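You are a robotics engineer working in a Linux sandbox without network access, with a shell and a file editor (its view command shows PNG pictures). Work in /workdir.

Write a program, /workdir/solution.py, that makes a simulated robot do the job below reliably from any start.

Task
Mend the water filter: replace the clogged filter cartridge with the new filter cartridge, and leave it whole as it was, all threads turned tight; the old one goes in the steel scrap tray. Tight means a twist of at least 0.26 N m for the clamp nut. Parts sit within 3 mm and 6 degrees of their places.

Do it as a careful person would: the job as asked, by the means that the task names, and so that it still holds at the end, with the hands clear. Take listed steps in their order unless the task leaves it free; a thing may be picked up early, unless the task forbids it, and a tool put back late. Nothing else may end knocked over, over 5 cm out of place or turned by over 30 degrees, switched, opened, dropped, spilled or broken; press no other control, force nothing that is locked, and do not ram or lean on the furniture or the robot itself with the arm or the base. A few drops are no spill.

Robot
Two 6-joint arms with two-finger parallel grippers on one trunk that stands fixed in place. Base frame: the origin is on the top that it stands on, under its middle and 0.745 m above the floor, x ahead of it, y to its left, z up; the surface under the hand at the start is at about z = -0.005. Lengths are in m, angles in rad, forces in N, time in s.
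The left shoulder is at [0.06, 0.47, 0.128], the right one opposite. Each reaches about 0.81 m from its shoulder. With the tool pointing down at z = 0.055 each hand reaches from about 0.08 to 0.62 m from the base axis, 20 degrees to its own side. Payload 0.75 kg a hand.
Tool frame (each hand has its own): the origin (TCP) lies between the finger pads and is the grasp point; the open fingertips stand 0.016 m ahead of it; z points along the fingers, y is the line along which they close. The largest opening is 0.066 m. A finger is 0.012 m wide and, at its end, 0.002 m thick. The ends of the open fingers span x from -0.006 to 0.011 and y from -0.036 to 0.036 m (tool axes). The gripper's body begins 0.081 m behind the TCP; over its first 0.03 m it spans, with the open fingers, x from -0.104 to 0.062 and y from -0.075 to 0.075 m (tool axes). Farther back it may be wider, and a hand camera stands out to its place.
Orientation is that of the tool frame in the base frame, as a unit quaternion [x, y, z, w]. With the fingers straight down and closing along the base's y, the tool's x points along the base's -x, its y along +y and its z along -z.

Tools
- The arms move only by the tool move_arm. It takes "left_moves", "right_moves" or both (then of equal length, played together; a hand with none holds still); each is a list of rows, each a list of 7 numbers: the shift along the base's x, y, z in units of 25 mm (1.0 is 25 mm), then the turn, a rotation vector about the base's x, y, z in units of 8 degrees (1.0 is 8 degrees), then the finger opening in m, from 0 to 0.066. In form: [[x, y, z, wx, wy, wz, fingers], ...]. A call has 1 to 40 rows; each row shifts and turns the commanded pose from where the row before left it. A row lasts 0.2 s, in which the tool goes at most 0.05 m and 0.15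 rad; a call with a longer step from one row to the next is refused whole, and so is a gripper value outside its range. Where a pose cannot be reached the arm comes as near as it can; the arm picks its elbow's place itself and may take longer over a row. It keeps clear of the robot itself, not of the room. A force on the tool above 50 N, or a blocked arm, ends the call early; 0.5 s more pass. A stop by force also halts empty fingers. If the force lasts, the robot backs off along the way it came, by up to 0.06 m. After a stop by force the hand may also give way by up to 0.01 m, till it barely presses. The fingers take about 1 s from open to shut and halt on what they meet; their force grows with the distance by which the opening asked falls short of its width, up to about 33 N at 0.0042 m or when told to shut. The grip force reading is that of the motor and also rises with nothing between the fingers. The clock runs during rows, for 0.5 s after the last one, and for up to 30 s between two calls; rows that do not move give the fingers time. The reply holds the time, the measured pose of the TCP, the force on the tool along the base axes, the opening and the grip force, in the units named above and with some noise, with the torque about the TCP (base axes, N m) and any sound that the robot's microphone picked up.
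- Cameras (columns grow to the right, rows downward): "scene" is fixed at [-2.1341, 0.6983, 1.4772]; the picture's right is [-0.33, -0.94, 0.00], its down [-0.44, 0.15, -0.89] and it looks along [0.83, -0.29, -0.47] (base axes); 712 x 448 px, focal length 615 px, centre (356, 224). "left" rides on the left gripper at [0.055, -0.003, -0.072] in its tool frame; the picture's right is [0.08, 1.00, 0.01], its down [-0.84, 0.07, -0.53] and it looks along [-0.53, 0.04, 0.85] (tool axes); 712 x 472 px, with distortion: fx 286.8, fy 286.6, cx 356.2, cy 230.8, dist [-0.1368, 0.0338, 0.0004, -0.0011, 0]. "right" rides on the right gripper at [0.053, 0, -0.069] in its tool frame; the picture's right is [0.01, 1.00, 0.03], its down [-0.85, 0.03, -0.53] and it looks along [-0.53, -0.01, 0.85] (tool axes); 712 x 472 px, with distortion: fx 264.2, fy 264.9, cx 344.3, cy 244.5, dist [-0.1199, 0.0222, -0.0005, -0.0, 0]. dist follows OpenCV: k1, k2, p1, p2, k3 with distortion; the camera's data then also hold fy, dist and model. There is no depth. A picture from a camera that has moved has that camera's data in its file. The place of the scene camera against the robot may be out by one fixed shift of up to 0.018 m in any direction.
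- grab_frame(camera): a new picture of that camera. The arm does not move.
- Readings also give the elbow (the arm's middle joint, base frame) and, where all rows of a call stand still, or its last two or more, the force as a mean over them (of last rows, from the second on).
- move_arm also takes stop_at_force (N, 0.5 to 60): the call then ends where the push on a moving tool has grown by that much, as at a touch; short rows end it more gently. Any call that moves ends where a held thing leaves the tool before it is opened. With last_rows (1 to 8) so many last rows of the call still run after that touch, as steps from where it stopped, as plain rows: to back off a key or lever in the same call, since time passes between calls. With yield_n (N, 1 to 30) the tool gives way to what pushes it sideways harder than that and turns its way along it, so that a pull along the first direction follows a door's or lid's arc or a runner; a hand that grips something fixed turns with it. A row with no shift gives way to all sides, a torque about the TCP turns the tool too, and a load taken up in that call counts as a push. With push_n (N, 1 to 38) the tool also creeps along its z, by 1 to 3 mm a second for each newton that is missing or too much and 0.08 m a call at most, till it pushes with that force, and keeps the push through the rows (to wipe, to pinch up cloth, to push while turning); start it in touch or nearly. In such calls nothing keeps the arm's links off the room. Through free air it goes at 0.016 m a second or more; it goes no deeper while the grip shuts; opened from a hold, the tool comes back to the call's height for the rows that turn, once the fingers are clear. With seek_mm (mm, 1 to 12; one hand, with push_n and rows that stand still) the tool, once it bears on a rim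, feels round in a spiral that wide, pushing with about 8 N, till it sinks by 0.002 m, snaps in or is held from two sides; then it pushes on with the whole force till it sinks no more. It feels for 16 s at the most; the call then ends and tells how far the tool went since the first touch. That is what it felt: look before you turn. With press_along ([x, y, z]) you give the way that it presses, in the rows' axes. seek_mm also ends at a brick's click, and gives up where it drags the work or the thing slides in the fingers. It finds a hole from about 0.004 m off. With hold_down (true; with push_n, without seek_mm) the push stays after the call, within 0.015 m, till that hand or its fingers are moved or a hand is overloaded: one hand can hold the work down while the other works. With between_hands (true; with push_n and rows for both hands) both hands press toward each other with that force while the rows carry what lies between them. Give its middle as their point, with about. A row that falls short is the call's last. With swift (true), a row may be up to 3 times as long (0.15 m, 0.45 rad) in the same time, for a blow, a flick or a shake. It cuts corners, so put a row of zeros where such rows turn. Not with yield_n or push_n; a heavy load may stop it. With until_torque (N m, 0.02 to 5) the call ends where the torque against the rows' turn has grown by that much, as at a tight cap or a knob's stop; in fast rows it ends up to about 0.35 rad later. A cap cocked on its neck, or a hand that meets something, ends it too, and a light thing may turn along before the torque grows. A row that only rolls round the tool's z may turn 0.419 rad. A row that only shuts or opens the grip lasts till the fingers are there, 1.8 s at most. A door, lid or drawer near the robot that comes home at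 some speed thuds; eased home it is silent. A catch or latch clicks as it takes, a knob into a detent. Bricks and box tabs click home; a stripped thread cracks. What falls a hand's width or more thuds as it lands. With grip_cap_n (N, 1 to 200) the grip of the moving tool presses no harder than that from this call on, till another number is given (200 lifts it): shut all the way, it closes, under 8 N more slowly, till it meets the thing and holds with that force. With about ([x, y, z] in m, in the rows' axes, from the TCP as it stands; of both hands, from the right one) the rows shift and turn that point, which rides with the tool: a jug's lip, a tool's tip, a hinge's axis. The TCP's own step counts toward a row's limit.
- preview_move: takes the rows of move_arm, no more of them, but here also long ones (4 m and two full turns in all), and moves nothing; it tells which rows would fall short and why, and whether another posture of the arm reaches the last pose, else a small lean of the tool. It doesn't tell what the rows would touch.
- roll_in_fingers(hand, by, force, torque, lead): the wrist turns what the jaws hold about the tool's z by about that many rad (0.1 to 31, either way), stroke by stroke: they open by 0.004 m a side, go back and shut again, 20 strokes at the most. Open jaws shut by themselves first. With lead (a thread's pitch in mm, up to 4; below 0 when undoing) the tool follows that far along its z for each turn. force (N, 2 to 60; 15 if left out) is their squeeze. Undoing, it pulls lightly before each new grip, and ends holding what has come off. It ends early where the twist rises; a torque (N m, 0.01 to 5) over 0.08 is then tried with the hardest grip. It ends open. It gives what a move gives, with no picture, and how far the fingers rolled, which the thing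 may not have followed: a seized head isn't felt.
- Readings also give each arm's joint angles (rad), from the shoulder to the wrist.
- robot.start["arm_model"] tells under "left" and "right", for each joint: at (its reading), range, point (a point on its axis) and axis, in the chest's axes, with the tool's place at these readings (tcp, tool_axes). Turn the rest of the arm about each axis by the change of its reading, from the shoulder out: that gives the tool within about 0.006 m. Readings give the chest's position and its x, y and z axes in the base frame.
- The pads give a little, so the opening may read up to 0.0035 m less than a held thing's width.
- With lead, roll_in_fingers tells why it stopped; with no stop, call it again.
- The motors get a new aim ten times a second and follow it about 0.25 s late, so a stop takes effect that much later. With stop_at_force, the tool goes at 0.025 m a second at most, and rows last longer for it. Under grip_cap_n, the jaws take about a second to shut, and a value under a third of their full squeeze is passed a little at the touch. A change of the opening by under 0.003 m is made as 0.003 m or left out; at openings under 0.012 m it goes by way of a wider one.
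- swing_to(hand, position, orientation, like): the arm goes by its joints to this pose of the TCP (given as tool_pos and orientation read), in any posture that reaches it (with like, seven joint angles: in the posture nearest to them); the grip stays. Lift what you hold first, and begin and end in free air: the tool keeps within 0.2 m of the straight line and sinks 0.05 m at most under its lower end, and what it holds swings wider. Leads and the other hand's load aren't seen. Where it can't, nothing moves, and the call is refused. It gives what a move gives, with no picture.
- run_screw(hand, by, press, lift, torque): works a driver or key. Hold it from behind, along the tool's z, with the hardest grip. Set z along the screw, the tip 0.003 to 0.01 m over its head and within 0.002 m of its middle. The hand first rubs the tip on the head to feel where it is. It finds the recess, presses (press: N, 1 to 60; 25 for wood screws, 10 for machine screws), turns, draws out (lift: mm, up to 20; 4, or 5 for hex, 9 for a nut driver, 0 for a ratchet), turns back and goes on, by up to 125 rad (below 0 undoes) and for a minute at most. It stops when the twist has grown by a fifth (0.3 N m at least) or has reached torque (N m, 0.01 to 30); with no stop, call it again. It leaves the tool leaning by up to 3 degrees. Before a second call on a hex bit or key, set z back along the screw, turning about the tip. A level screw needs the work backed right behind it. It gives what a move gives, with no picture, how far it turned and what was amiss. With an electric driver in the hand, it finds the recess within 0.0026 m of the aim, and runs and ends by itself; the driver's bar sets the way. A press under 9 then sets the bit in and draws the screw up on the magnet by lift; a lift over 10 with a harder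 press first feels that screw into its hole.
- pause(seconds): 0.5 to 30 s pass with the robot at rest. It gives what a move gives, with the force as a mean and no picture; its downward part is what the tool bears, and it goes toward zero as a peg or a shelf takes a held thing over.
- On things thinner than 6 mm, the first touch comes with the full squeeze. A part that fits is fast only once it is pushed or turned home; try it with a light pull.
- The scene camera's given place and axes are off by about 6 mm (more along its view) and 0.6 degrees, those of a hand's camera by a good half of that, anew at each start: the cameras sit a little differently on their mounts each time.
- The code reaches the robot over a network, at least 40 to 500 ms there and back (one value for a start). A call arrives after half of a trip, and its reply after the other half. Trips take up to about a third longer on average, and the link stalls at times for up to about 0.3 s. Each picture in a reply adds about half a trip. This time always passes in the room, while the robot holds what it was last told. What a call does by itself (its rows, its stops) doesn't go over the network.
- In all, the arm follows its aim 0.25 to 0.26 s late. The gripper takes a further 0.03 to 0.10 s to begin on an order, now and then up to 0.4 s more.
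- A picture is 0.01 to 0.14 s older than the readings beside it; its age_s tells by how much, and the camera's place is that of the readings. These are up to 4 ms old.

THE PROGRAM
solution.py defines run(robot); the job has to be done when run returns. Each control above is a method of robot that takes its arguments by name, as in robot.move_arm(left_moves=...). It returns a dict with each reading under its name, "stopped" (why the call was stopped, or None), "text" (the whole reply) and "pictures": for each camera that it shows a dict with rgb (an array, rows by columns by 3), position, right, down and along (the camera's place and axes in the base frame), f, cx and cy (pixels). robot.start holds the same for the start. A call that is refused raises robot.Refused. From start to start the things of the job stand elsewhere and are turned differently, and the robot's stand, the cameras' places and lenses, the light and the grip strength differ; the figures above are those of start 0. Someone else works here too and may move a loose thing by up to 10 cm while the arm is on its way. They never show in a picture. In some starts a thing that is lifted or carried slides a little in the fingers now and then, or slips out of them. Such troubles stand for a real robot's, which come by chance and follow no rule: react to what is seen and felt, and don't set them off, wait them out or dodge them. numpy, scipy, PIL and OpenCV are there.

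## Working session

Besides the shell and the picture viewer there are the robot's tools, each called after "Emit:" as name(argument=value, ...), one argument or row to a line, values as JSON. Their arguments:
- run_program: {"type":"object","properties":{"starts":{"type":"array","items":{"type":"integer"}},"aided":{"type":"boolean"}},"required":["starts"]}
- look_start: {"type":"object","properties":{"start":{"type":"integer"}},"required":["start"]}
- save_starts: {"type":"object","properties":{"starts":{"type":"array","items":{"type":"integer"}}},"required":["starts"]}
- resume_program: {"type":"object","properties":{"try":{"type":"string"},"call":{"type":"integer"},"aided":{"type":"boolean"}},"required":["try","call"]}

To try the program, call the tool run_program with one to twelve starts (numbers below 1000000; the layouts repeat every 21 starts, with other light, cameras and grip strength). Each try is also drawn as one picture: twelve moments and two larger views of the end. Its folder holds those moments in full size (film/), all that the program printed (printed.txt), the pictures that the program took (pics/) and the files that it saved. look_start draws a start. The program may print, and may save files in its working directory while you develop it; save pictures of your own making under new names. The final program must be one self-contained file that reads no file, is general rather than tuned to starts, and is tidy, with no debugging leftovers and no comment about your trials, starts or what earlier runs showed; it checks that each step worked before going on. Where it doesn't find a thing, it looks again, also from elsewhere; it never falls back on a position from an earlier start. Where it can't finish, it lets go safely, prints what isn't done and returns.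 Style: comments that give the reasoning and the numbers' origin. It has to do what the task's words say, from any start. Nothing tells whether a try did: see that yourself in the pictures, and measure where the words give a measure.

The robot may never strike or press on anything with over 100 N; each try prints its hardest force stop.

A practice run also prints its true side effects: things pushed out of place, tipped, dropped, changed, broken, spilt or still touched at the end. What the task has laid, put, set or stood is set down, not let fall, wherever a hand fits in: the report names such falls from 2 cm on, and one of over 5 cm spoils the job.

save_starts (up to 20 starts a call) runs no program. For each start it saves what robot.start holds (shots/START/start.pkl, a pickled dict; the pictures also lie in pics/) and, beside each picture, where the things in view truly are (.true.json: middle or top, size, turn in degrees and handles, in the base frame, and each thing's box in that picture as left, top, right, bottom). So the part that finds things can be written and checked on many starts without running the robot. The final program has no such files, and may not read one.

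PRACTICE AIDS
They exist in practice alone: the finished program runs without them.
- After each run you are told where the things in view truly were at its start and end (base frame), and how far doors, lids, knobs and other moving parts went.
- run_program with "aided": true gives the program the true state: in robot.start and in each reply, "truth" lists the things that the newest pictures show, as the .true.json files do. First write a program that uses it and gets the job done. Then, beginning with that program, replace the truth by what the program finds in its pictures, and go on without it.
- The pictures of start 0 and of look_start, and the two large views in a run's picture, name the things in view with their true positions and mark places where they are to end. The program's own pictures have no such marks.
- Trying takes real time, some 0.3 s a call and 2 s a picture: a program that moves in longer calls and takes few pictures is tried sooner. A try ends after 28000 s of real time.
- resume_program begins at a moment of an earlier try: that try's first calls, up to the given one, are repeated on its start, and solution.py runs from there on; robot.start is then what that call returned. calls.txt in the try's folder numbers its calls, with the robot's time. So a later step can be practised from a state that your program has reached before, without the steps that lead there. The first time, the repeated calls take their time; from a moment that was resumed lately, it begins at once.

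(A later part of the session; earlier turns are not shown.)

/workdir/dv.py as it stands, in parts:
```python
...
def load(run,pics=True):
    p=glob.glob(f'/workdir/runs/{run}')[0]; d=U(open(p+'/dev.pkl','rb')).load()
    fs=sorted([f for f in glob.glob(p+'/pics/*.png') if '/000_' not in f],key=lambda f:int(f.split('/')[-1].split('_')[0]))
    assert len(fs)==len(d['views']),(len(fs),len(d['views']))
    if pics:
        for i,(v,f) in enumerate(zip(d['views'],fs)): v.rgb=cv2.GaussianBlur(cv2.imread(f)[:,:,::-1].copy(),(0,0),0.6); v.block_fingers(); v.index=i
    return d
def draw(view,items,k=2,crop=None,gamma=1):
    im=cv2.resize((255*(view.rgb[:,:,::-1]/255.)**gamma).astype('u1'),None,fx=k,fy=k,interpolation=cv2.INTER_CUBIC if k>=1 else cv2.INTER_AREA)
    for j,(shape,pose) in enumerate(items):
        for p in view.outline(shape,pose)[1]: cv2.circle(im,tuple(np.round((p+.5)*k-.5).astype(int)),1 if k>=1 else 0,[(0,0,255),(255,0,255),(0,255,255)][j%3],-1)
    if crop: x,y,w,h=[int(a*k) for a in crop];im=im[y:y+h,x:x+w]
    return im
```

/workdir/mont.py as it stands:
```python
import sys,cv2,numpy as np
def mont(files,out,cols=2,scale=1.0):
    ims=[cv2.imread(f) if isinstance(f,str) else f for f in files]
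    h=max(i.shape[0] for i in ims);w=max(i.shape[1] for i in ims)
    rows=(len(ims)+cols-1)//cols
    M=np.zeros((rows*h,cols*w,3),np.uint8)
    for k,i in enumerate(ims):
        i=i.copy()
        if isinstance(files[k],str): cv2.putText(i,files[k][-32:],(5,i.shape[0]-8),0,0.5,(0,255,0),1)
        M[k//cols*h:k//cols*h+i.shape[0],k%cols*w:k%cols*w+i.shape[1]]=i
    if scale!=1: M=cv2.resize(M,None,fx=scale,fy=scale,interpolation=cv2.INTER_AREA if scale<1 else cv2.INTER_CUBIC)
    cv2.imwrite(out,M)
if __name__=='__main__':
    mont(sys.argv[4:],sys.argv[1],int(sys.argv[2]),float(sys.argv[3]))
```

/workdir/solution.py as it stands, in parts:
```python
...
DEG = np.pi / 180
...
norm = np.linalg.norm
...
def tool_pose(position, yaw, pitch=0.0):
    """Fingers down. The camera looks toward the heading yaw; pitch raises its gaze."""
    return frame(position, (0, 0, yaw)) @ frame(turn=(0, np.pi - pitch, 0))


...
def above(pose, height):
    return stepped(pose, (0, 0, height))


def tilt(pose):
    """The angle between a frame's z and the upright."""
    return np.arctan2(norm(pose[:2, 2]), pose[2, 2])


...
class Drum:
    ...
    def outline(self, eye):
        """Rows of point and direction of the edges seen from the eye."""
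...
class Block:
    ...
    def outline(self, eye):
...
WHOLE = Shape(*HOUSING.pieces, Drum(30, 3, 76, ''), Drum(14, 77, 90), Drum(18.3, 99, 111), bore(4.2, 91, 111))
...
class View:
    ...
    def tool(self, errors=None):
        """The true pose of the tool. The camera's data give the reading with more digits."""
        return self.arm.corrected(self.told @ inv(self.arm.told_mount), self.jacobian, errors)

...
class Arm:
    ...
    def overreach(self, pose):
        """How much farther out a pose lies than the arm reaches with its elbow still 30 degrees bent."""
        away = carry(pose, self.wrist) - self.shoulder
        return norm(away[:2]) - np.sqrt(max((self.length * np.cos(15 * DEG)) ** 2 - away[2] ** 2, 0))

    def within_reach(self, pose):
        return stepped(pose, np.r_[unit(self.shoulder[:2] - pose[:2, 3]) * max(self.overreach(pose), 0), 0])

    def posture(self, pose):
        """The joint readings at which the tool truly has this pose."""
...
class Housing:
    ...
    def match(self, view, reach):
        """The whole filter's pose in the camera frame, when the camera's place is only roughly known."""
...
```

```bash
cd /workdir && sed -n '/tighten_nut/,$p' runs/008_start9/log.txt | grep -v 'find\|trim' | cut -c1-150 | tail -52 | awk 'NR<14 || /clamp/ || NR%2==0'; echo ------ 0; sed -n '/undo_nut/,$p' runs/008_start0/log.txt | grep -v find | cut -c1-220
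```

```text
[540 786s v84]   stroke 87.1 twist 0.02 lag [-0.9 -3.6  0. ] -1.1 [-1.   2.   3.4] 30.0 z 139.7 turn -134.25242005284895
[541 786s v85] clamp nut [0.261, 0.074, 0.131] tilt 0 yaw 141.0
[548 803s v85]   stroke 86.2 twist 0.07 lag [-1.  -4.  -0.2] -1.1 [-2.2  4.8  6.6] 30.0 z 142.0 turn -134.6021718065768
[549 803s v86] clamp nut [0.261, 0.074, 0.13] tilt 0 yaw -129.0
[557 821s v86]   stroke 85.2 twist 0.01 lag [-1.  -4.1  0.3] -1.2 [-3.6  8.9  4.3] 30.0 z 138.3 turn -134.50900093755382
[558 821s v87] clamp nut [0.261, 0.074, 0.129] tilt 0 yaw -39.0
[564 837s v87]   stroke 84.3 twist 0.02 lag [-0.7 -4.   0. ] -1.0 [-3.6  8.8  3.9] 30.0 z 136.3 turn -134.7956900645665
[565 837s v88] clamp nut [0.261, 0.074, 0.128] tilt 0 yaw 51.0
[576 859s v88]   stroke 83.4 twist 0.05 lag [-2.9 -1.8  0. ] -1.0 [-0.6  1.9  1.4] 30.0 z 135.6 turn -134.6685515328709
[577 859s v89] clamp nut [0.261, 0.074, 0.127] tilt 0 yaw 141.0
[584 871s v89]    > move_arm stopped in row 11 (left hand): the torque grew by the amount asked; the commanded pose is now the measured one {'stopped 
[584 871s v89]   STOPPED left stopped in row 11 (left hand): the torque grew by the amount asked; the commanded pose is now the measured one [-0.1 -3.
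[584 871s v89]   stroke 82.4 twist -0.33 lag [0. 0. 0.] 0.0 [0.1 0.4 1. ] 30.0 z 135.9 turn 57.89807639094807
[585 871s v90] clamp nut [0.261, 0.074, 0.127] tilt 0 yaw 64.0
[592 879s v90]   wind 1 twist 0.37 turn 133.1 lag -4.7 31.7
[594 881s v90]   wind 3 twist 0.51 turn 129.2 lag -5.3 31.7
[596 882s v91] clamp nut [0.261, 0.074, 0.127] tilt 0 yaw 57.0
[598 884s v91]   wind 6 twist 0.55 turn 123.2 lag -6.2 31.7
[600 887s v91]   wind 8 twist 0.66 turn 118.8 lag -6.5 31.7
[602 888s v92] clamp nut [0.261, 0.074, 0.127] tilt 0 yaw 46.0
[604 890s v92]   wind 11 twist 0.74 turn 112.7 lag -7.2 31.7
[606 892s v92]   wind 13 twist 0.84 turn 108.6 lag -7.7 31.7
[608 893s v93] clamp nut [0.261, 0.074, 0.127] tilt 0 yaw 37.0
[610 895s v93]   wind 16 twist 0.86 turn 101.7 lag -7.6 31.9
[612 897s v93]   wind 18 twist 0.85 turn 97.3 lag -7.6 32.2
[614 898s v94] clamp nut [0.261, 0.074, 0.127] tilt 0 yaw 32.0
[616 900s v94]   wind 21 twist 0.50 turn 88.3 lag -5.2 31.0
[618 903s v94]   wind 23 twist 0.50 turn 83.8 lag -5.2 30.2
[620 904s v95] clamp nut [0.261, 0.074, 0.127] tilt 0 yaw 31.0
[622 906s v95]   wind 26 twist 0.71 turn 78.1 lag -6.1 29.5
[624 908s v95]   wind 28 twist 0.82 turn 74.1 lag -6.7 29.5
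[626 909s v96] clamp nut [0.261, 0.074, 0.127] tilt 0 yaw 30.0
[630 918s v96] cpu 40.566605239000005
------ 0
[42 78s v19] ===== undo_nut []
[42 78s v19]   travel left [174.1  76.  209.7] 0 cost 0.00 height 0.294
[44 96s v20] match [0.53]
[44 96s v20] cal right [ 1.03 -0.24  0.67 -0.61  0.16 -3.45  0.06  0.09  0.09 -0.1 ] [-0.2 -0.7  4.6] [-0.11  0.17 -0.14]
[44 96s v20] cal left [ 0.08 -0.1  -0.07  2.85 -0.69 -0.3  -0.04 -0.    0.   -0.03] [-0.4  1.1 -0.4] [ 0.26 -0.14  0.48]
[44 96s v20] housing [0.1791 0.0745 0.043  1.6533 1.0325] [0.76 0.72 0.74 0.75 0.7  0.77]
[45 96s v21]   spot clamp nut 0.23 [173.1  76.6 141.1] moved [-1.   0.6  1.1] tilt 3.3 [41. 36. 38.]
[45 96s v21]     backing clamp nut [(np.float64(0.71), [244.6, -23.2])]
[45 96s v21]   SEARCH clamp nut [244.6 -23.2  -0.7]
[52 110s v21]    > move_arm stopped in row 4 (left hand): the force on the tool passed its limit at 52 N (the readings are from after the stop); the commanded pose is now the measured one {'stops so far': '1, the hardest
[52 110s v21]   STOPPED left stopped in row 4 (left hand): the force on the tool passed its limit at 52 N (the readings are from after the stop); the commanded pose is now the measured one [  0.5  -1.5 -31.8] [0.  1.4 3.
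[52 110s v21] MISHAP the left hand was stopped: stopped in row 4 (left hand): the force on the tool passed its limit at 52 N (the readings are from after the stop); the commanded pose is now the measured one
[53 111s v21]    > move_arm None {'stops so far': '1, the hardest at 52 N'}
[54 113s v21]    > move_arm None {'stops so far': '1, the hardest at 52 N'}
[54 113s v21] ===== undo_nut []
[54 113s v21]   travel left [179.1  74.5 205.4] 0 cost 0.00 height 0.205
[55 120s v21]    > move_arm None {'stops so far': '1, the hardest at 52 N'}
[56 120s v22] match [0.52]
[56 120s v22] cal right [ 0.57  0.18  0.66 -0.63  0.15 -3.48 -0.03  0.03  0.15 -0.15] [-0.2 -0.7  4.6] [-0.1   0.16 -0.13]
[56 120s v22] cal left [-0.11 -0.04  0.3   2.79 -1.09  0.29 -0.03  0.04  0.   -0.02] [-0.5  1.1 -0.4] [ 0.25 -0.12  0.48]
[56 120s v22] housing [0.1837 0.0736 0.0395 1.6679 1.0359] [0.82 0.76 0.74 0.74 0.72 0.82]
[57 120s v23]   spot clamp nut 0.45 [249.6 -27.7  -0.8] moved [ 5.  -4.6 -0.1] tilt 0.1 [ 62.  77. 106.]
[57 120s v23]     backing clamp nut []
[57 120s v23]   SEARCH clamp nut None
[57 120s v23]   travel left [218.5  46.5 300. ] -3 cost 0.00 height 0.300
[58 125s v23]    > move_arm None {'stops so far': '1, the hardest at 52 N'}
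[59 125s v24]   spot clamp nut 0.5 [241.7 -22.7  -0.4] moved [-2.9  0.5  0.3] tilt 0.1 [53.5 68.5 93. ]
[59 125s v24]     backing clamp nut [(np.float64(0.72), [61.5, -87.1])]
[59 125s v24]   SEARCH clamp nut [ 61.5 -87.1   0.1]
[60 127s v24]    > move_arm None {'stops so far': '1, the hardest at 52 N'}
[61 129s v24]    > move_arm None {'stops so far': '1, the hardest at 52 N'}
[62 131s v24]    > move_arm None {'stops so far': '1, the hardest at 52 N'}
[63 133s v24]    > move_arm None {'stops so far': '1, the hardest at 52 N'}
[64 134s v24]    > move_arm None {'stops so far': '1, the hardest at 52 N'}
[65 136s v24]    > move_arm None {'stops so far': '1, the hardest at 52 N'}
[66 137s v24]    > move_arm None {'stops so far': '1, the hardest at 52 N'}
[67 139s v24]    > move_arm None {'stops so far': '1, the hardest at 52 N'}
[68 140s v24]    > move_arm None {'stops so far': '1, the hardest at 52 N'}
[69 142s v24]    > move_arm None {'stops so far': '1, the hardest at 52 N'}
[70 143s v24]    > move_arm None {'stops so far': '1, the hardest at 52 N'}
[71 145s v24]    > move_arm stopped in row 4 (left hand): the force on the tool passed its limit at 59 N (the readings are from after the stop); the commanded pose is now the measured one {'stops so far': '2, the hardest
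[71 145s v24]   STOPPED left stopped in row 4 (left hand): the force on the tool passed its limit at 59 N (the readings are from after the stop); the commanded pose is now the measured one [ -0.3  -0.2 -38. ] [-1.1  1.4 
[71 145s v24] MISHAP the left hand was stopped: stopped in row 4 (left hand): the force on the tool passed its limit at 59 N (the readings are from after the stop); the commanded pose is now the measured one
[72 146s v24]    > move_arm None {'stops so far': '2, the hardest at 59 N'}
[73 148s v24]    > move_arm None {'stops so far': '2, the hardest at 59 N'}
[73 148s v24] ===== undo_nut []
[73 148s v24]   travel left [183.7  73.6 201.9] 0 cost 0.00 height 0.202
[74 156s v24]    > move_arm None {'stops so far': '2, the hardest at 59 N'}
[75 156s v25] match [0.55]
[75 156s v25] cal right [ 0.36  0.41  0.59 -0.66  0.18 -3.51 -0.07 -0.03  0.12 -0.19] [-0.2 -0.8  4.6] [-0.12  0.15 -0.13]
[75 156s v25] cal left [-0.21 -0.01  0.43  2.78 -1.24  0.58 -0.02  0.06  0.   -0.02] [-0.5  1.  -0.3] [ 0.25 -0.11  0.48]
[75 156s v25] housing [0.1859 0.0733 0.0382 1.6751 1.0372] [0.82 0.72 0.74 0.74 0.72 0.81]
[76 156s v26]   spot clamp nut 0.0 [ 61.5 -87.1   0.1] moved [0. 0. 0.] tilt 0.0 [48.5 36.  28.5]
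[76 156s v26]     backing clamp nut []
[76 156s v26]   SEARCH clamp nut None
[76 156s v26]   travel left [ 61.2  17.8 300. ] -25 cost 0.00 height 0.300
[77 161s v26]    > move_arm None {'stops so far': '2, the hardest at 59 N'}
[78 161s v27]   spot clamp nut 0.37 [ 55.  -89.2   0.1] moved [-6.5 -2.1 -0. ] tilt 0.0 [229. 222. 221.]
[78 161s v27]     backing clamp nut []
[78 161s v27]   SEARCH clamp nut None
[78 161s v27]   travel left [ 61.2  17.9 300. ] -90 cost 0.00 height 0.300
[79 165s v27]    > move_arm None {'stops so far': '2, the hardest at 59 N'}
[80 165s v28]   spot clamp nut 0.21 [ 56.4 -89.2   0.4] moved [-5.  -2.1  0.2] tilt 0.0 [195. 181. 178.]
[80 165s v28]     backing clamp nut []
[80 165s v28]   SEARCH clamp nut None
[80 165s v28]   travel left [ 61.2  17.9 300. ] -155 cost 0.00 height 0.300
[81 170s v28]    > move_arm None {'stops so far': '2, the hardest at 59 N'}
[82 170s v29]   spot clamp nut 0.24 [ 60.3 -88.1   0.4] moved [-1.2 -1.   0.3] tilt 0.0 [194.  180.  177.5]
[82 170s v29]     backing clamp nut []
[82 170s v29]   SEARCH clamp nut None
[82 170s v29]   travel left [ 61.2  17.9 300. ] 131 cost 0.00 height 0.300
[83 174s v29]    > move_arm None {'stops so far': '2, the hardest at 59 N'}
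[84 174s v30]   spot clamp nut 0.13 [ 63.  -88.2  -0.1] moved [ 1.6 -1.1 -0.2] tilt 0.1 [237.5 230.5 229.5]
[84 174s v30]     backing clamp nut []
[84 174s v30]   SEARCH clamp nut None
[84 174s v30]   travel left [ 61.2  17.8 300. ] 49 cost 0.00 height 0.300
[85 178s v30]    > move_arm None {'left hand out of reach, approached as far as the arm can': "row 8 (row 8: the arm would meet the robot's body; short by 0.0 m and 0.122 rad)", 'stops so far': '2, the hardest at 59 N'}
[86 179s v30]    > move_arm None {'stops so far': '2, the hardest at 59 N'}
[86 179s v30]   SHORT left [ 1.9  5.5 -3.1] [  12.7942  -21.7023 -122.3183] [ 1.59  7.14 -4.33]
[86 179s v30] MISHAP the left hand fell short of its aim
[87 180s v30]    > move_arm None {'stops so far': '2, the hardest at 59 N'}
[88 183s v30]    > move_arm None {'stops so far': '2, the hardest at 59 N'}
[88 183s v30] Traceback (most recent call last):
  File "solution.py", line 1377, in run
    try: _run(Spy(robot))  #DEV
         ~~~~^^^^^^^^^^^^
  File "solution.py", line 1356, in run
    job.work()
    ~~~~~~~~^^
  File "solution.py", line 1343, in work
    self.attempt(self.undo_nut)
    ~~~~~~~~~~~~^^^^^^^^^^^^^^^
  File "solution.py", line 1337, in attempt
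    raise Trouble(reason)
<run_path>.Trouble: the left hand fell short of its aim

[88 183s v30] cpu 25.599410187
```

```bash
cd /workdir && echo ------ 11; sed -n '/===== scrap/,$p' runs/008_start11/log.txt | grep -v find | cut -c1-170 | head -40; echo ------ 17; sed -n "/===== mount \['baffle/,\$p" runs/008_start17/log.txt | grep -v find | cut -c1-170 | head -50; echo ---- 19;  sed -n "/===== mount \['new/,\$p" runs/008_start19/log.txt | grep -v 'find\|travel' | cut -c1-170 | grep -A3 -B8 -m1 MOUNTED
```

```text
------ 11
[189 337s v43] ===== scrap ['clogged cartridge']
[189 337s v43]   travel left [233.7 118.1 143.6] 90 cost 0.12 height 0.164
[191 342s v44]   spot clogged cartridge 0.71 [233.9 116.4  43. ] moved [ 0.2  0.3 -0.1] tilt 0.5 [160.  102.   59.5]
[194 346s v44]   trim 3 [0.7 0.4 1.2] [ 0.4 -0.1  0.2] lag [-2.5 -3.2 -0.2] -0.2
[200 353s v44]   sink 6 [-0.  -0.5 -0.1] [-0.2  0.  -0.3] lag [-1.8 -4.1 -2. ] pressed 1.8 [ 0.7 -1.4  2.1]
[201 355s v44]   grip clogged cartridge -1.6
[203 359s v45]   held clogged cartridge 0.93 [1.1 0.3 0.5] change [1.  0.3 0.9] tilt [-1.4 -0.5] open -1.6
[203 359s v45]   place clogged cartridge 0.42 [350.    0.   -2.6] 8
[203 359s v45]   travel left [351.7   1.   81.8] 30 cost 0.10 height 0.225
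[205 364s v46]   held clogged cartridge 0.85 [1.  0.3 0.5] change [-0.  -0.  -0.1] tilt [-1.3 -0.5] open -1.6
[207 367s v46]   trim 2 [ 0. -1. -3.] [ 0.1  0.2 -0.1] lag [ 0.3 -3.2  2. ] 2.0
[214 375s v46]   sink 7 [-0.2  0.4 -7.6] [ 0.4  0.2 -0. ] lag [ 0.2 -3.  -3.5] pressed 5.5 [ 0.7 -2.3 11.8]
[214 375s v46]   let go clogged cartridge [350.3  -0.7  -3.1] table -2.6
[218 380s v47]   spot clogged cartridge 0.76 [351.3  -0.5  -3.5] moved [ 1.   0.3 -0.5] tilt 0.8 [155.  97.  57.]
[218 380s v47]   travel left [220. 290. 350.] 0 cost 0.00 height 0.350
[219 385s v47]   travel right [353.1   0.5  97.1] 30 cost 0.00 height 0.347
[221 390s v48]   spot clogged cartridge 0.11 [351.2  -1.   -4.9] moved [-0.1 -0.5 -1.4] tilt 1.0 [151.  92.  68.]
[221 390s v48]     backing clogged cartridge []
[221 390s v48]   SEARCH clogged cartridge None
[221 390s v48]   travel right [298.2 -86.1 300. ] -7 cost 0.00 height 0.300
[223 395s v49]   spot clogged cartridge 0.38 [352.6   4.8  -4.1] moved [ 1.3  5.3 -0.6] tilt 1.0 [163. 101.  75.]
[223 395s v49]     backing clogged cartridge [(np.float64(0.95), [344.7, 96.2])]
[223 395s v49]   SEARCH clogged cartridge [344.7  96.2  -3.6]
[223 395s v49] MISHAP the clogged cartridge is out of reach again
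[225 399s v49] ===== scrap ['clogged cartridge']
[225 399s v49]   travel right [ 220. -290.  350.] 0 cost 0.00 height 0.356
[226 403s v49]   travel left [346.6  96.7  97. ] 15 cost 0.00 height 0.348
[228 407s v50]   spot clogged cartridge 0.76 [346.5  96.3  -3.2] moved [1.8 0.1 0.4] tilt 1.2 [197. 130.  77.]
[232 412s v50]   trim 4 [-0.3 -0.9  1.6] [-0.4 -0.2  0.2] lag [-1.3 -7.6  3.4] 1.4
[238 420s v50]   sink 6 [0.5 0.  2. ] [ 0.1  0.2 -0.4] lag [-0.3 -3.4  1.2] pressed 0.2 [ 1.3 -0.4  3.2]
[239 422s v50]   grip clogged cartridge -1.3
[241 424s v51]   held clogged cartridge 0.83 [ 0.1 -0.1 -4.8] change [ 1.4 -0.1  0.2] tilt [0.  0.2] open -1.3
[241 424s v51]   place clogged cartridge 0.42 [350.    0.   -2.6] 8
[241 424s v51]   travel left [351.9   1.   76.3] 30 cost 0.93 height 0.076
[243 427s v52]   held clogged cartridge 0.82 [ 0.1 -0.2 -4.8] change [-0.1 -0.1  0. ] tilt [0.1 0.3] open -1.3
[245 430s v52]   trim 2 [-0.3  0.5 -2.8] [ 0.   0.1 -0.2] lag [-1.7 -5.9  3.9] 3.9
[252 438s v52]   sink 7 [ 0.2  1.1 -7. ] [0.4 0.  0.1] lag [-1.7 -3.4 -1.1] pressed 5.0 [ 0.8 -1.1 12. ]
[252 438s v52]   let go clogged cartridge [349.8  -1.4  -3.7] table -2.6
[256 442s v53]   spot clogged cartridge 0.77 [350.1  -0.6  -3.7] moved [0.2 0.8 0. ] tilt 0.6 [141.  89.  51.]
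[256 442s v53]   travel left [220. 290. 350.] 0 cost 0.00 height 0.350
------ 17
[382 717s v63] ===== mount ['baffle disc']
[382 717s v63]   travel left [332.9 181.3  60. ] 0 cost 0.10 height 0.206
[384 723s v64]   spot baffle disc 0.89 [331.1 181.2  -3.1] moved [ 0.2 -0.1 -0.2] tilt 0.3 [ 27. 118.  58.]
[386 726s v64]   trim 2 [ 0.4  0.1 -2.4] [ 0.   0.2 -0.2] lag [ 2.3  2.3 -1. ] -1.0
[391 733s v64]   sink 5 [-0.6 -0.5  1.2] [-0.1 -0.2  0.1] lag [ 1.1  1.5 -0.4] pressed -0.6 [ 1.4 -0.7  3.1]
[392 735s v64]   grip baffle disc -1.7
[394 736s v65]   held baffle disc 0.92 [ 1.4 -0.  -1.5] change [ 0.5 -0.  -0.2] tilt [0.1 0.2] open -1.7
[394 736s v65]   travel left [187.7  69.1 207. ] -75 cost 0.00 height 0.207
[396 742s v66]   held baffle disc 0.91 [ 1.4 -0.  -1.5] change [-0.  0.  0.] tilt [-0.1  0.2] open -1.7
[398 746s v66]   trim 2 [0.4 0.2 0.8] [-0.1 -0.1  0.1] lag [1.3 2.3 4.6] 4.6
[402 751s v66]   sink 4 [  0.7  -0.1 -44.6] [ 0. -0. -0.] lag [2.5 2.4 1.1] pressed 3.5 [-0.1 -1.5  2.2]
[402 751s v66]   STIR 2.5 left 43.6
[408 762s v66]   sink 5 [ -0.2   0.1 -29.6] [-0.1  0.2 -0.2] lag [1.1 2.4 1. ] pressed 3.6 [-0.5  0.8  1.5]
[408 762s v66]   STIR 2.5 left 28.6
[412 771s v66]   sink 3 [  0.5  -0.3 -21.5] [ 0.  0. -0.] lag [2.3 1.7 0.2] pressed 4.4 [ 0.8 -0.9  1.6]
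[412 771s v66]   STIR 2.5 left 20.5
[417 782s v66]   sink 4 [ 0.   0.1 -8.9] [ 0.1 -0.  -0. ] lag [1.4 2.2 0.8] pressed 3.8 [ 0.  -1.9  2.3]
[417 782s v66]   STIR 2.5 left 7.9
[421 790s v66]   sink 3 [ 0.5 -0.3 -1.8] [-0.   0.1 -0.1] lag [ 2.3  1.2 -0.3] pressed 5.0 [-0.5  0.3  3.8]
[421 790s v66]   let go baffle disc [186.4  72.8 105.5] table -1.6
[425 796s v67]   spot baffle disc 0.86 [186.   74.8 108.8] moved [-0.4  2.   3.3] tilt 3.4 [15. 81. 38.]
[425 796s v67] MOUNTED baffle disc [-0.9  2.3  4.1] 3.4279605020515045
[425 796s v67] MISHAP the baffle disc is not in its seat
[427 801s v67] ===== mount ['baffle disc']
[427 801s v67]   travel left [186.5  72.8 171.8] -75 cost 0.00 height 0.255
[429 803s v68]   spot baffle disc 0.76 [186.   74.8 108.1] moved [-0.1  0.  -0.7] tilt 3.8 [17. 86. 40.]
[431 807s v68]   trim 2 [ 0.8  0.3 -1.6] [-0.2 -0.3 -0.1] lag [1.8 3.1 6.8] 6.8
[435 812s v68]   sink 4 [ 0.4 -0.1 -1.7] [0.3 0.1 0.2] lag [1.6 2.7 3.1] pressed 3.7 [ 1.4 -3.6  2. ]
[436 814s v68]   grip baffle disc -2.5
[438 817s v69]   held baffle disc 0.84 [-2.8  0.2  3.6] change [-2.4  0.2  2.6] tilt [-0. -0.] open -2.5
[438 817s v69]   travel left [186.6  73.2 212.2] -75 cost 0.00 height 0.212
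[440 820s v70]   held baffle disc 0.87 [-2.8  0.2  3.7] change [-0.   0.   0.1] tilt [-0.  0.] open -2.5
[452 836s v70]   trim 12 [0.2 0.  0.1] [-0.  -0.1 -0. ] lag [1.4 1.1 2.7] 2.7
[468 859s v70]   sink 16 [ 0.   0.9 -1.5] [ 0.1  0.  -0. ] lag [ 2.   3.  -2.5] pressed 5.1 [ 0.  -2.4 10.7]
[468 859s v70]   let go baffle disc [186.9  71.5 105.2] table -1.6
[472 864s v71]   spot baffle disc 0.79 [186.4  74.6 109. ] moved [-0.4  3.1  3.8] tilt 2.9 [14. 77. 35.]
[472 864s v71] MOUNTED baffle disc [-0.5  2.1  4.2] 2.8583502928290736
[472 864s v71] MISHAP the baffle disc is not in its seat
[474 869s v71] ===== mount ['baffle disc']
[474 869s v71]   travel left [186.9  72.7 172. ] -75 cost 0.00 height 0.254
[476 872s v72]   spot baffle disc 0.75 [186.2  74.8 108.3] moved [-0.2  0.2 -0.7] tilt 3.9 [15.  80.5 38. ]
[479 876s v72]   trim 3 [ 0.3 -0.1 -0.7] [-0.  -0.  -0.1] lag [1.6 2.2 0.1] 0.1
[483 882s v72]   sink 4 [-0.2  0.4  0.9] [ 0.1  0.1 -0.1] lag [ 1.6  2.8 -0.5] pressed 0.6 [ 0.5 -2.   2.2]
[484 884s v72]   grip baffle disc -2.8
[486 886s v73]   held baffle disc 0.86 [-2.5  0.   1.8] change [-3.1  0.   3.1] tilt [0.1 0.2] open -2.8
[486 886s v73]   travel left [186.7  72.9 210.3] -75 cost 0.00 height 0.210
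[488 889s v74]   held baffle disc 0.84 [-2.5  0.   1.8] change [-0. -0.  0.] tilt [0.1 0.3] open -2.8
[490 892s v74]   trim 2 [-0.2  0.3 -1.2] [ 0.   0.1 -0.2] lag [-0.3  3.3  9.2] 9.2
[495 899s v74]   sink 5 [  0.2  -0.2 -44.3] [ 0.3  0.2 -0. ] lag [0.2 2.5 5. ] pressed 4.2 [ 1.6 -5.3  2.1]
[495 899s v74]   STIR 2.5 left 43.3
---- 19
[405 766s v65]   STIR 4.0 left 11.7
[408 773s v65]   sink 2 [-0.3  0.6 -7.3] [0.3 0.1 0.1] lag [ 0.5 -2.7 -1.2] pressed 5.4 [-0.8  0.3  1.9]
[408 773s v65]   STIR 2.5 left 6.3
[410 779s v65]   sink 1 [-0.3  0.4 -3.4] [0.1 0.1 0.1] lag [ 0.4 -2.9 -0.4] pressed 4.6 [ 0.  -0.4  2.3]
[410 779s v65]   STIR 2.5 left 2.4
[412 785s v65]   sink 1 [-0.2  0.1 -1.8] [-0.   0.1  0.3] lag [ 0.4 -3.2 -1.1] pressed 5.3 [-0.5  1.8  9.6]
[412 785s v65]   let go new cartridge [206.7 137.3  40.7] table -9.7
[416 791s v66]   spot new cartridge 0.93 [205.8 137.8  42.3] moved [-0.8  0.6  1.6] tilt 0.3 [214. 217. 213.]
[416 791s v66] MOUNTED new cartridge [-0.6  0.5  2.4] 0.34035270571519877
[416 791s v66] MISHAP the new cartridge is not in its seat
[418 795s v66] Traceback (most recent call last):
  File "solution.py", line 1377, in run
```

```bash
cd /workdir && sed -n '/===== scrap/,$p' runs/008_start11/log.txt | grep -v find | cut -c1-170 | sed -n 41,75p; echo; grep -n 'match\|cal \|housing\|mount ' runs/008_start0/log.txt | head -14 | cut -c1-200; cat dv.py sv.py; ls runs/008_start0
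```

```text
[256 442s v53] MISHAP the left hand cannot reach [0.269 0.133 0.35 ]
[258 446s v53] ===== scrap ['clogged cartridge']
[258 446s v53]   travel left [220. 290. 350.] 0 cost 0.00 height 0.350
[259 451s v53]   travel right [351.8   0.4  96.9] 30 cost 0.00 height 0.349
[261 456s v54]   spot clogged cartridge 0.82 [349.5   1.5  -3.1] moved [-0.5  2.1  0.6] tilt 0.8 [155.  92.  53.]
[265 461s v54]   trim 4 [0.1 0.1 2.7] [ 0.2 -0.2  0.1] lag [2.2 2.4 5.3] 5.3
[267 463s v54]   sink 2 [ -0.5  -1.2 -24.6] [-0.1  0.1  0.1] lag [1.6 0.9 1.8] pressed 3.5 [0.9 0.7 3.1]
[267 463s v54] MISHAP the fingers did not get round the clogged cartridge
[269 467s v54] Traceback (most recent call last):
  File "solution.py", line 1377, in run
    try: _run(Spy(robot))  #DEV
         ~~~~^^^^^^^^^^^^
  File "solution.py", line 1356, in run
    job.work()
    ~~~~~~~~^^
  File "solution.py", line 1346, in work
    self.attempt(self.scrap, self.old)
    ~~~~~~~~~~~~^^^^^^^^^^^^^^^^^^^^^^
  File "solution.py", line 1337, in attempt
    raise Trouble(reason)
<run_path>.Trouble: the fingers did not get round the clogged cartridge

[269 467s v54] cpu 36.471660438

1:[15 24s v6] mount right [ 0.3 -0.7  4.6] [-0.07 -0.1  -0.09] [1.   0.98 0.99 0.97 0.98 1.   1.  ]
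2:[29 46s v13] mount left [-0.9  1.  -0.4] [0.24 0.12 0.46] [1.   0.99 0.99 1.   0.99 0.98 1.  ]
3:[29 46s v13] housing guess [0.2038 0.0367 0.046  1.6705 1.    ] 0.4782608695652174
4:[29 46s v13] housing guess [ 0.1959  0.1163  0.046  -1.4711  1.    ] 0.5855855855855856
5:[29 46s v13] housing guess [0.2058 0.0159 0.046  1.6234 1.    ] 0
6:[29 46s v13] housing guess [ 0.2016  0.0958  0.046  -1.5182  1.    ] 0
7:[29 46s v13] housing guess [0.2054 0.0439 0.046  1.6643 1.    ] 0.762589928057554
8:[29 46s v13] housing guess [ 0.1979  0.1235  0.046  -1.4773  1.    ] 0.7489711934156379
9:[29 46s v13] match [0.62 0.   0.   0.   0.83 0.73 0.53 0.51 0.64 0.61 0.6  0.74 0.56 0.75]
10:[29 46s v13] cal right [ 0.43 -0.86  0.54 -0.23  0.1  -3.83 -0.03  0.07 -0.01 -0.02] [-0.5 -0.7  4.6] [-0.04  0.37 -0.15]
11:[29 46s v13] cal left [-0.13 -0.58 -0.63  2.92  0.31  0.23 -0.08 -0.07 -0.01 -0.03] [-0.4  1.  -0.3] [ 0.2  -0.16  0.48]
12:[29 46s v13] housing [0.1791 0.0785 0.0494 1.67   1.0283] [0.8  0.66 0.73 0.75]
13:[42 78s v19] match [0.65 0.72 0.76 0.6  0.59 0.61]
14:[42 78s v19] cal right [ 1.56 -0.64  0.57 -0.59  0.25 -3.42  0.04  0.07 -0.01 -0.09] [-0.2 -0.8  4.6] [-0.13  0.19 -0.14]
import pickle,sys,glob
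import solution as S
from solution import *
from mont import mont
class U(pickle.Unpickler):
    def persistent_load(s,n): return (lambda *a:True) if n=='fn' else int(n[1:]) if n[0]=='V' and n[1:].isdigit() else getattr(S,n,type(n,(),{}))
def load(run,pics=True):
    p=glob.glob(f'/workdir/runs/{run}')[0]; d=U(open(p+'/dev.pkl','rb')).load()
    fs=sorted([f for f in glob.glob(p+'/pics/*.png') if '/000_' not in f],key=lambda f:int(f.split('/')[-1].split('_')[0]))
    assert len(fs)==len(d['views']),(len(fs),len(d['views']))
    if pics:
        for i,(v,f) in enumerate(zip(d['views'],fs)): v.rgb=cv2.GaussianBlur(cv2.imread(f)[:,:,::-1].copy(),(0,0),0.6); v.block_fingers(); v.index=i
    return d
def draw(view,items,k=2,crop=None,gamma=1):
    im=cv2.resize((255*(view.rgb[:,:,::-1]/255.)**gamma).astype('u1'),None,fx=k,fy=k,interpolation=cv2.INTER_CUBIC if k>=1 else cv2.INTER_AREA)
    for j,(shape,pose) in enumerate(items):
        for p in view.outline(shape,pose)[1]: cv2.circle(im,tuple(np.round((p+.5)*k-.5).astype(int)),1 if k>=1 else 0,[(0,0,255),(255,0,255),(0,255,255)][j%3],-1)
    if crop: x,y,w,h=[int(a*k) for a in crop];im=im[y:y+h,x:x+w]
    return im
# show views: sv.py run cols zoom x,y,w,h idx...
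import sys,dv,cv2
from mont import mont
d=dv.load(sys.argv[1]); crop=[int(a) for a in sys.argv[4].split(',')] if sys.argv[4]!='-' else None
ims=[]
for i in sys.argv[5:]:
    im=dv.draw(d['views'][int(i)],d['views'][int(i)].fits[-3:],float(sys.argv[3]),crop,0.75).copy(); cv2.putText(im,i,(5,15),0,0.5,(0,255,0),1); ims.append(im)
mont(ims,'v/a.png',int(sys.argv[2]))
calls.txt
dev.pkl
film
film.png
log.txt
pics
printed.txt
solution.py
```

```bash
cd /workdir && cat > t3.py <<'E'
import sys,dv,cv2
from solution import *
from mont import mont
d=dv.load(sys.argv[1]); job=d['state']['job']; h=job.housing
print([ (t['name'],t.get('centre')) for t in d['views'][0].truth if 'nut' in t['name']], [ (t['name'],t.get('centre')) for t in d['views'][20].truth if 'nut' in t['name']])
ims=[]
for i in map(int,sys.argv[2:]):
    v=d['views'][i]; s,p=h.match(v,50)
    px=v.outline(WHOLE,p)[1]; c=(px.min(0)+px.max(0))/2; x=int(np.clip(c[0]-180,0,712-360)); y=int(np.clip(c[1]-160,0,472-320))
    im=dv.draw(v,[(WHOLE,p)],1.5,(x,y,360,320),0.8).copy(); cv2.putText(im,'%d %.2f'%(i,s),(5,15),0,0.5,(0,255,0),1); ims.append(im)
mont(ims,'v/a.png',3)
E
python t3.py 008_start0 5 9 11 17 18 20
```

```text
[('clamp nut', [0.19, 0.074, 0.148])] [('clamp nut', [0.19, 0.074, 0.148])]
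```

View /workdir/v/a.png

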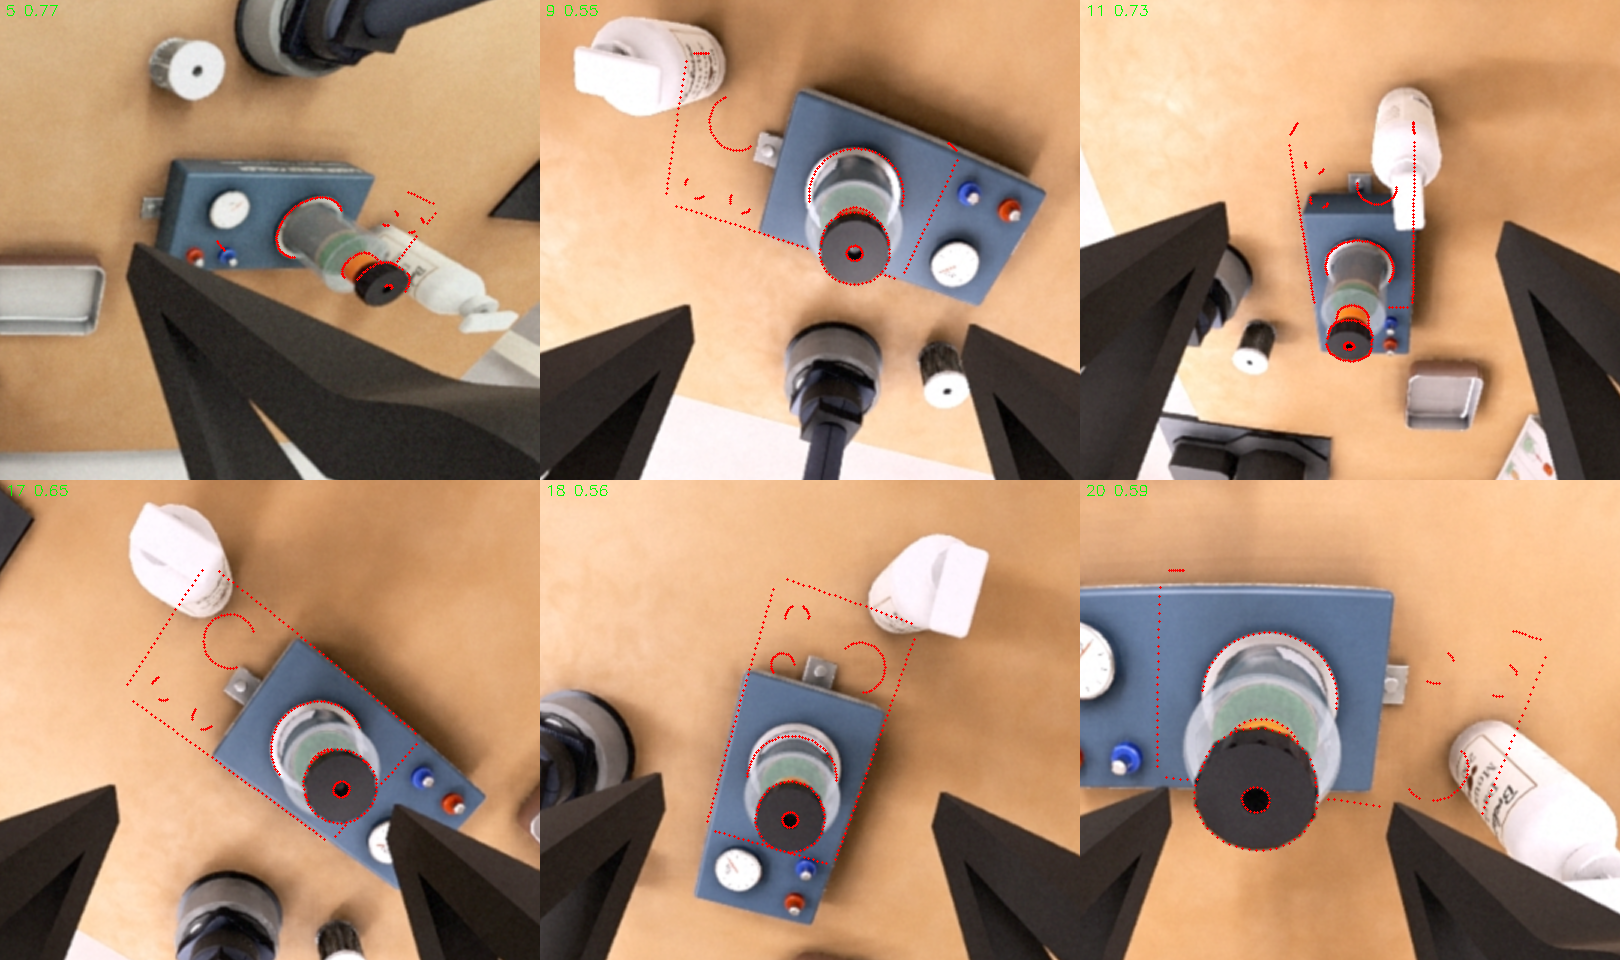

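```bash
cd /workdir && cat > t4.py <<'E'
import sys,dv,cv2,glob
from solution import *
from mont import mont
ims=[]
for run in sorted(glob.glob('runs/'+sys.argv[1])):
    d=dv.load(run[5:],False); M=d['state']['moves']
    im=np.full((330,440,3),255,np.uint8)
    P=lambda l,f:(int(200+l*16),int(240-f*12))
    for f in range(-5,20,5): cv2.line(im,P(-12,f),P(15,f),(200,200,200) if f else (0,0,0))
    for l in range(-10,15,5): cv2.line(im,P(l,-8),P(l,20),(200,200,200) if l else (0,0,0))
    for a,b in zip(M,M[1:]):
        if a[0]!=b[0]: continue
        dc=(b[2]-a[2])[:3,3]*1e3; dr=(b[3]-a[3])[:3,3]*1e3; lag=(b[2]-b[3])[2,3]*1e3
        if dc[2]<-0.5 and norm(dc[:2])<5: col=(0,150,0) if dr[2]<0.6*dc[2] else (0,0,255)
        elif dc[2]>0.5 and norm(dc[:2])<5: col=(255,0,0)
        else: continue
        cv2.circle(im,P(lag,b[5][2]),2,col,-1)
    cv2.putText(im,run[5:],(5,15),0,0.5,(0,0,0),1); ims.append(im)
mont(ims,'v/a.png',3)
E
python t4.py '008*'; grep -n "mean" runs/008_start2/calls.txt | head -3; sed -n 100,102p runs/008_start2/calls.txt | cut -c1-300; sed -n "/===== mount \['baffle/,\$p" runs/008_start17/log.txt | grep -c . ; python - <<'E'
import dv
d=dv.load('008_start17',False)
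for i in (19,67,71): print([(t['name'],t.get('centre'),t.get('tilt')) for t in d['views'][i].truth if 'baffle' in t['name'] or 'cartr' in t['name']])
print(d['state']['job'].housing.values)
r=d['state']['job'].worker.reply; print([k for k in r if 'left' in k])
E
python sv.py 008_start17 2 2.5 210,150,300,260 67 68; cp v/a.png v/b.png; python t4.py '008*'
```

```text
100 214.8 s grab_frame
101 220.6 s move_arm
102 221.1 s grab_frame
72
[('filter cartridge', [0.218, -0.267, 0.027], 0), ('baffle disc', [0.185, 0.075, 0.114], 0), ('clogged filter cartridge', [0.185, 0.075, 0.076], 0)]
[('filter cartridge', [0.186, 0.076, 0.076], 0), ('baffle disc', [0.185, 0.076, 0.114], 0), ('clogged filter cartridge', [0.273, -0.389, 0.031], 0)]
[('filter cartridge', [0.186, 0.076, 0.076], 0), ('baffle disc', [0.185, 0.076, 0.114], 0), ('clogged filter cartridge', [0.273, -0.389, 0.031], 0)]
[ 0.1869  0.0725  0.0464 -1.5301  1.0609]
['left_tool_pos', 'left_orientation', 'left_ft_force', 'left_wrist_torque', 'left_opening', 'left_grasp_force', 'left_joint angles', 'left_elbow', "left joints allow a turn about the tool's z of"]
```

View /workdir/v/a.png

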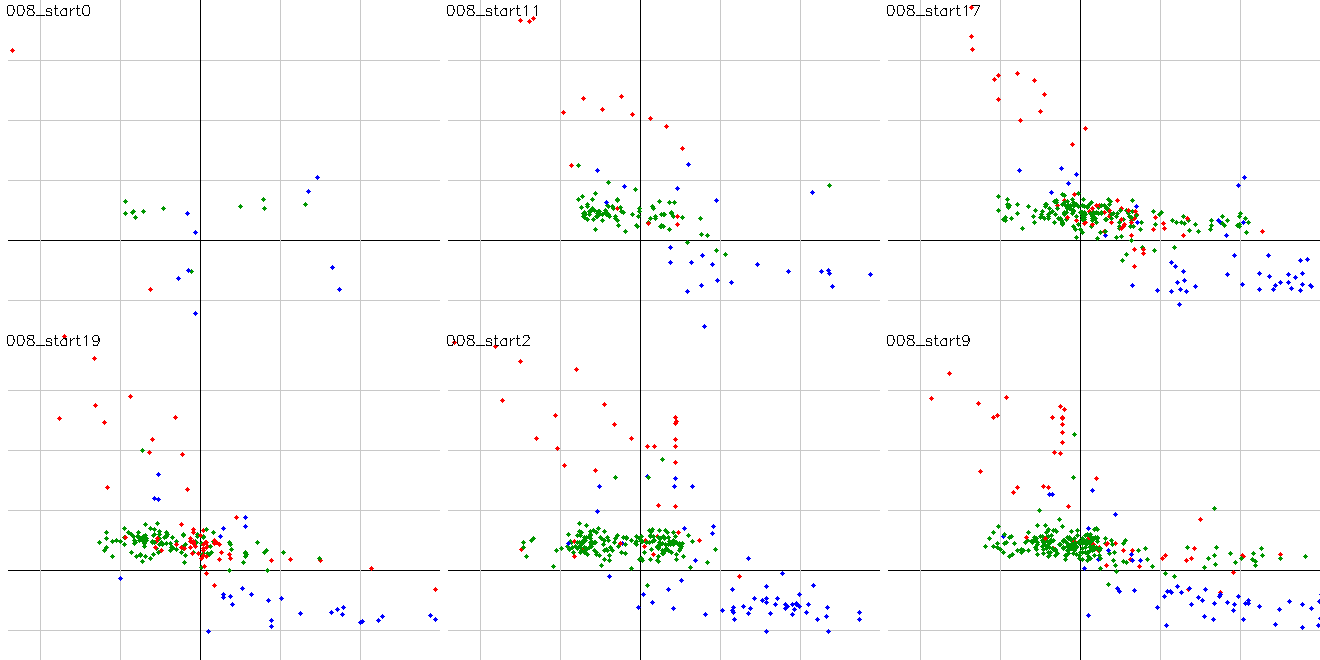

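View /workdir/v/b.png

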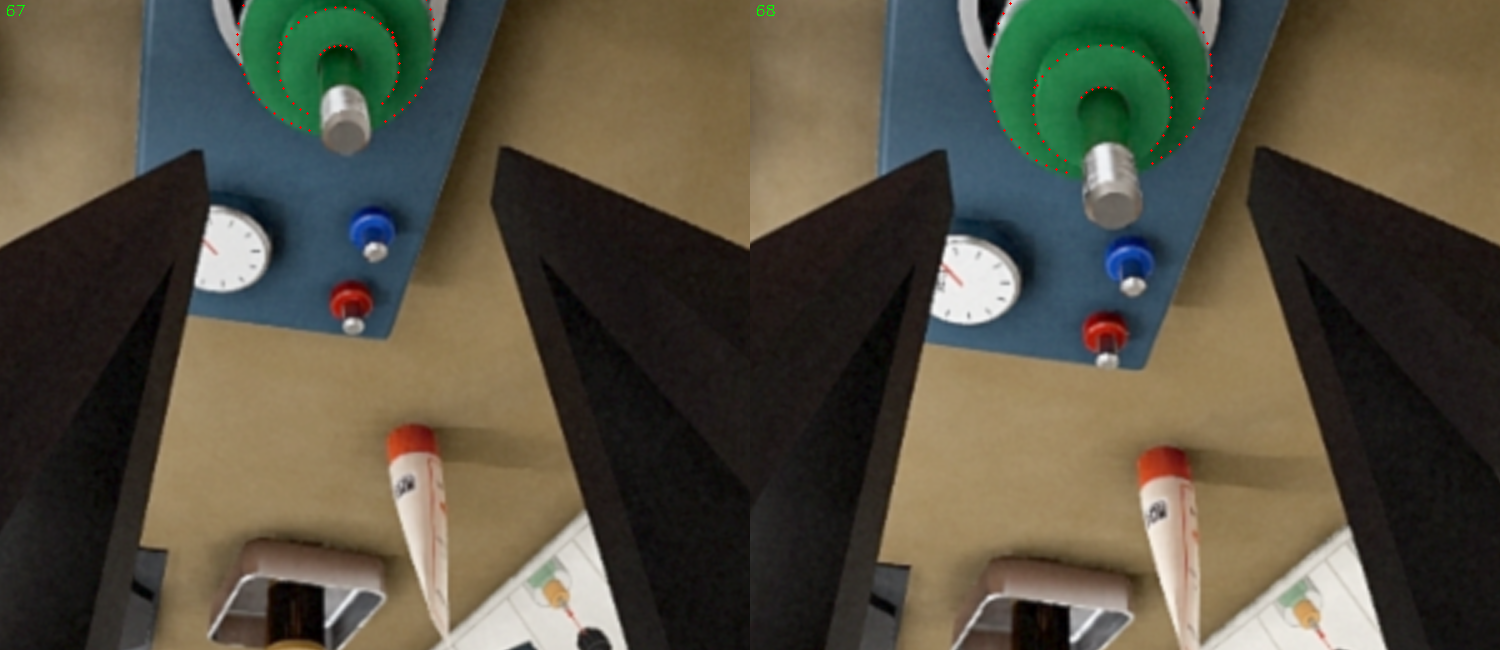

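```bash
cd /workdir && python - <<'E'
import dv
from solution import *
d=dv.load('008_start11',False); job=d['state']['job']; a=job.arms[0]
print(a.limits.round(2), a.errors[:6]/DEG)
lim=a.limits.copy(); a.limits=lim*5
v=d['views'][53]; s=v.tool()
p=a.within_reach(above(s,0.35-s[2,3])); print(p[:3,3], a.posture(p), (np.pi-tilt(p))/DEG)
for z in (0.2,0.25,0.3,0.33,0.36):
    row=[]
    for r in (0.2,0.25,0.3,0.35,0.4,0.45,0.5,0.55):
        p=tool_pose((a.shoulder[0]+r*0.6,a.shoulder[1]-r*0.8,z),0)
        try: row.append('%.2f'%a.posture(p)[4] if a.overreach(p)<0 else '(%.2f)'%a.posture(p)[4])
        except Mishap: row.append('--')
    print(z,row)
E
```

```text
[[-3.05  3.05]
 [-1.82  1.22]
 [ 0.03  3.11]
 [-3.05  3.05]
 [-1.83  2.2 ]
 [-3.05  3.05]] [ 0.0439 -0.216  -0.1188  3.3585 -2.6013  0.8529]
[0.2696 0.1326 0.35  ] [ 1.0137  0.3141  0.7227 -0.0583  2.2004  1.5149] 2.542226073425998
0.2 ['1.56', '1.52', '1.50', '1.52', '1.56', '1.63', '1.76', '--']
0.25 ['1.72', '1.68', '1.67', '1.68', '1.73', '1.81', '(1.99)', '--']
0.3 ['1.88', '1.85', '1.84', '1.86', '1.91', '2.03', '--', '--']
0.33 ['1.98', '1.95', '1.94', '1.97', '2.04', '(2.25)', '--', '--']
0.36 ['2.08', '2.05', '2.05', '2.09', '(2.20)', '--', '--', '--']
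```

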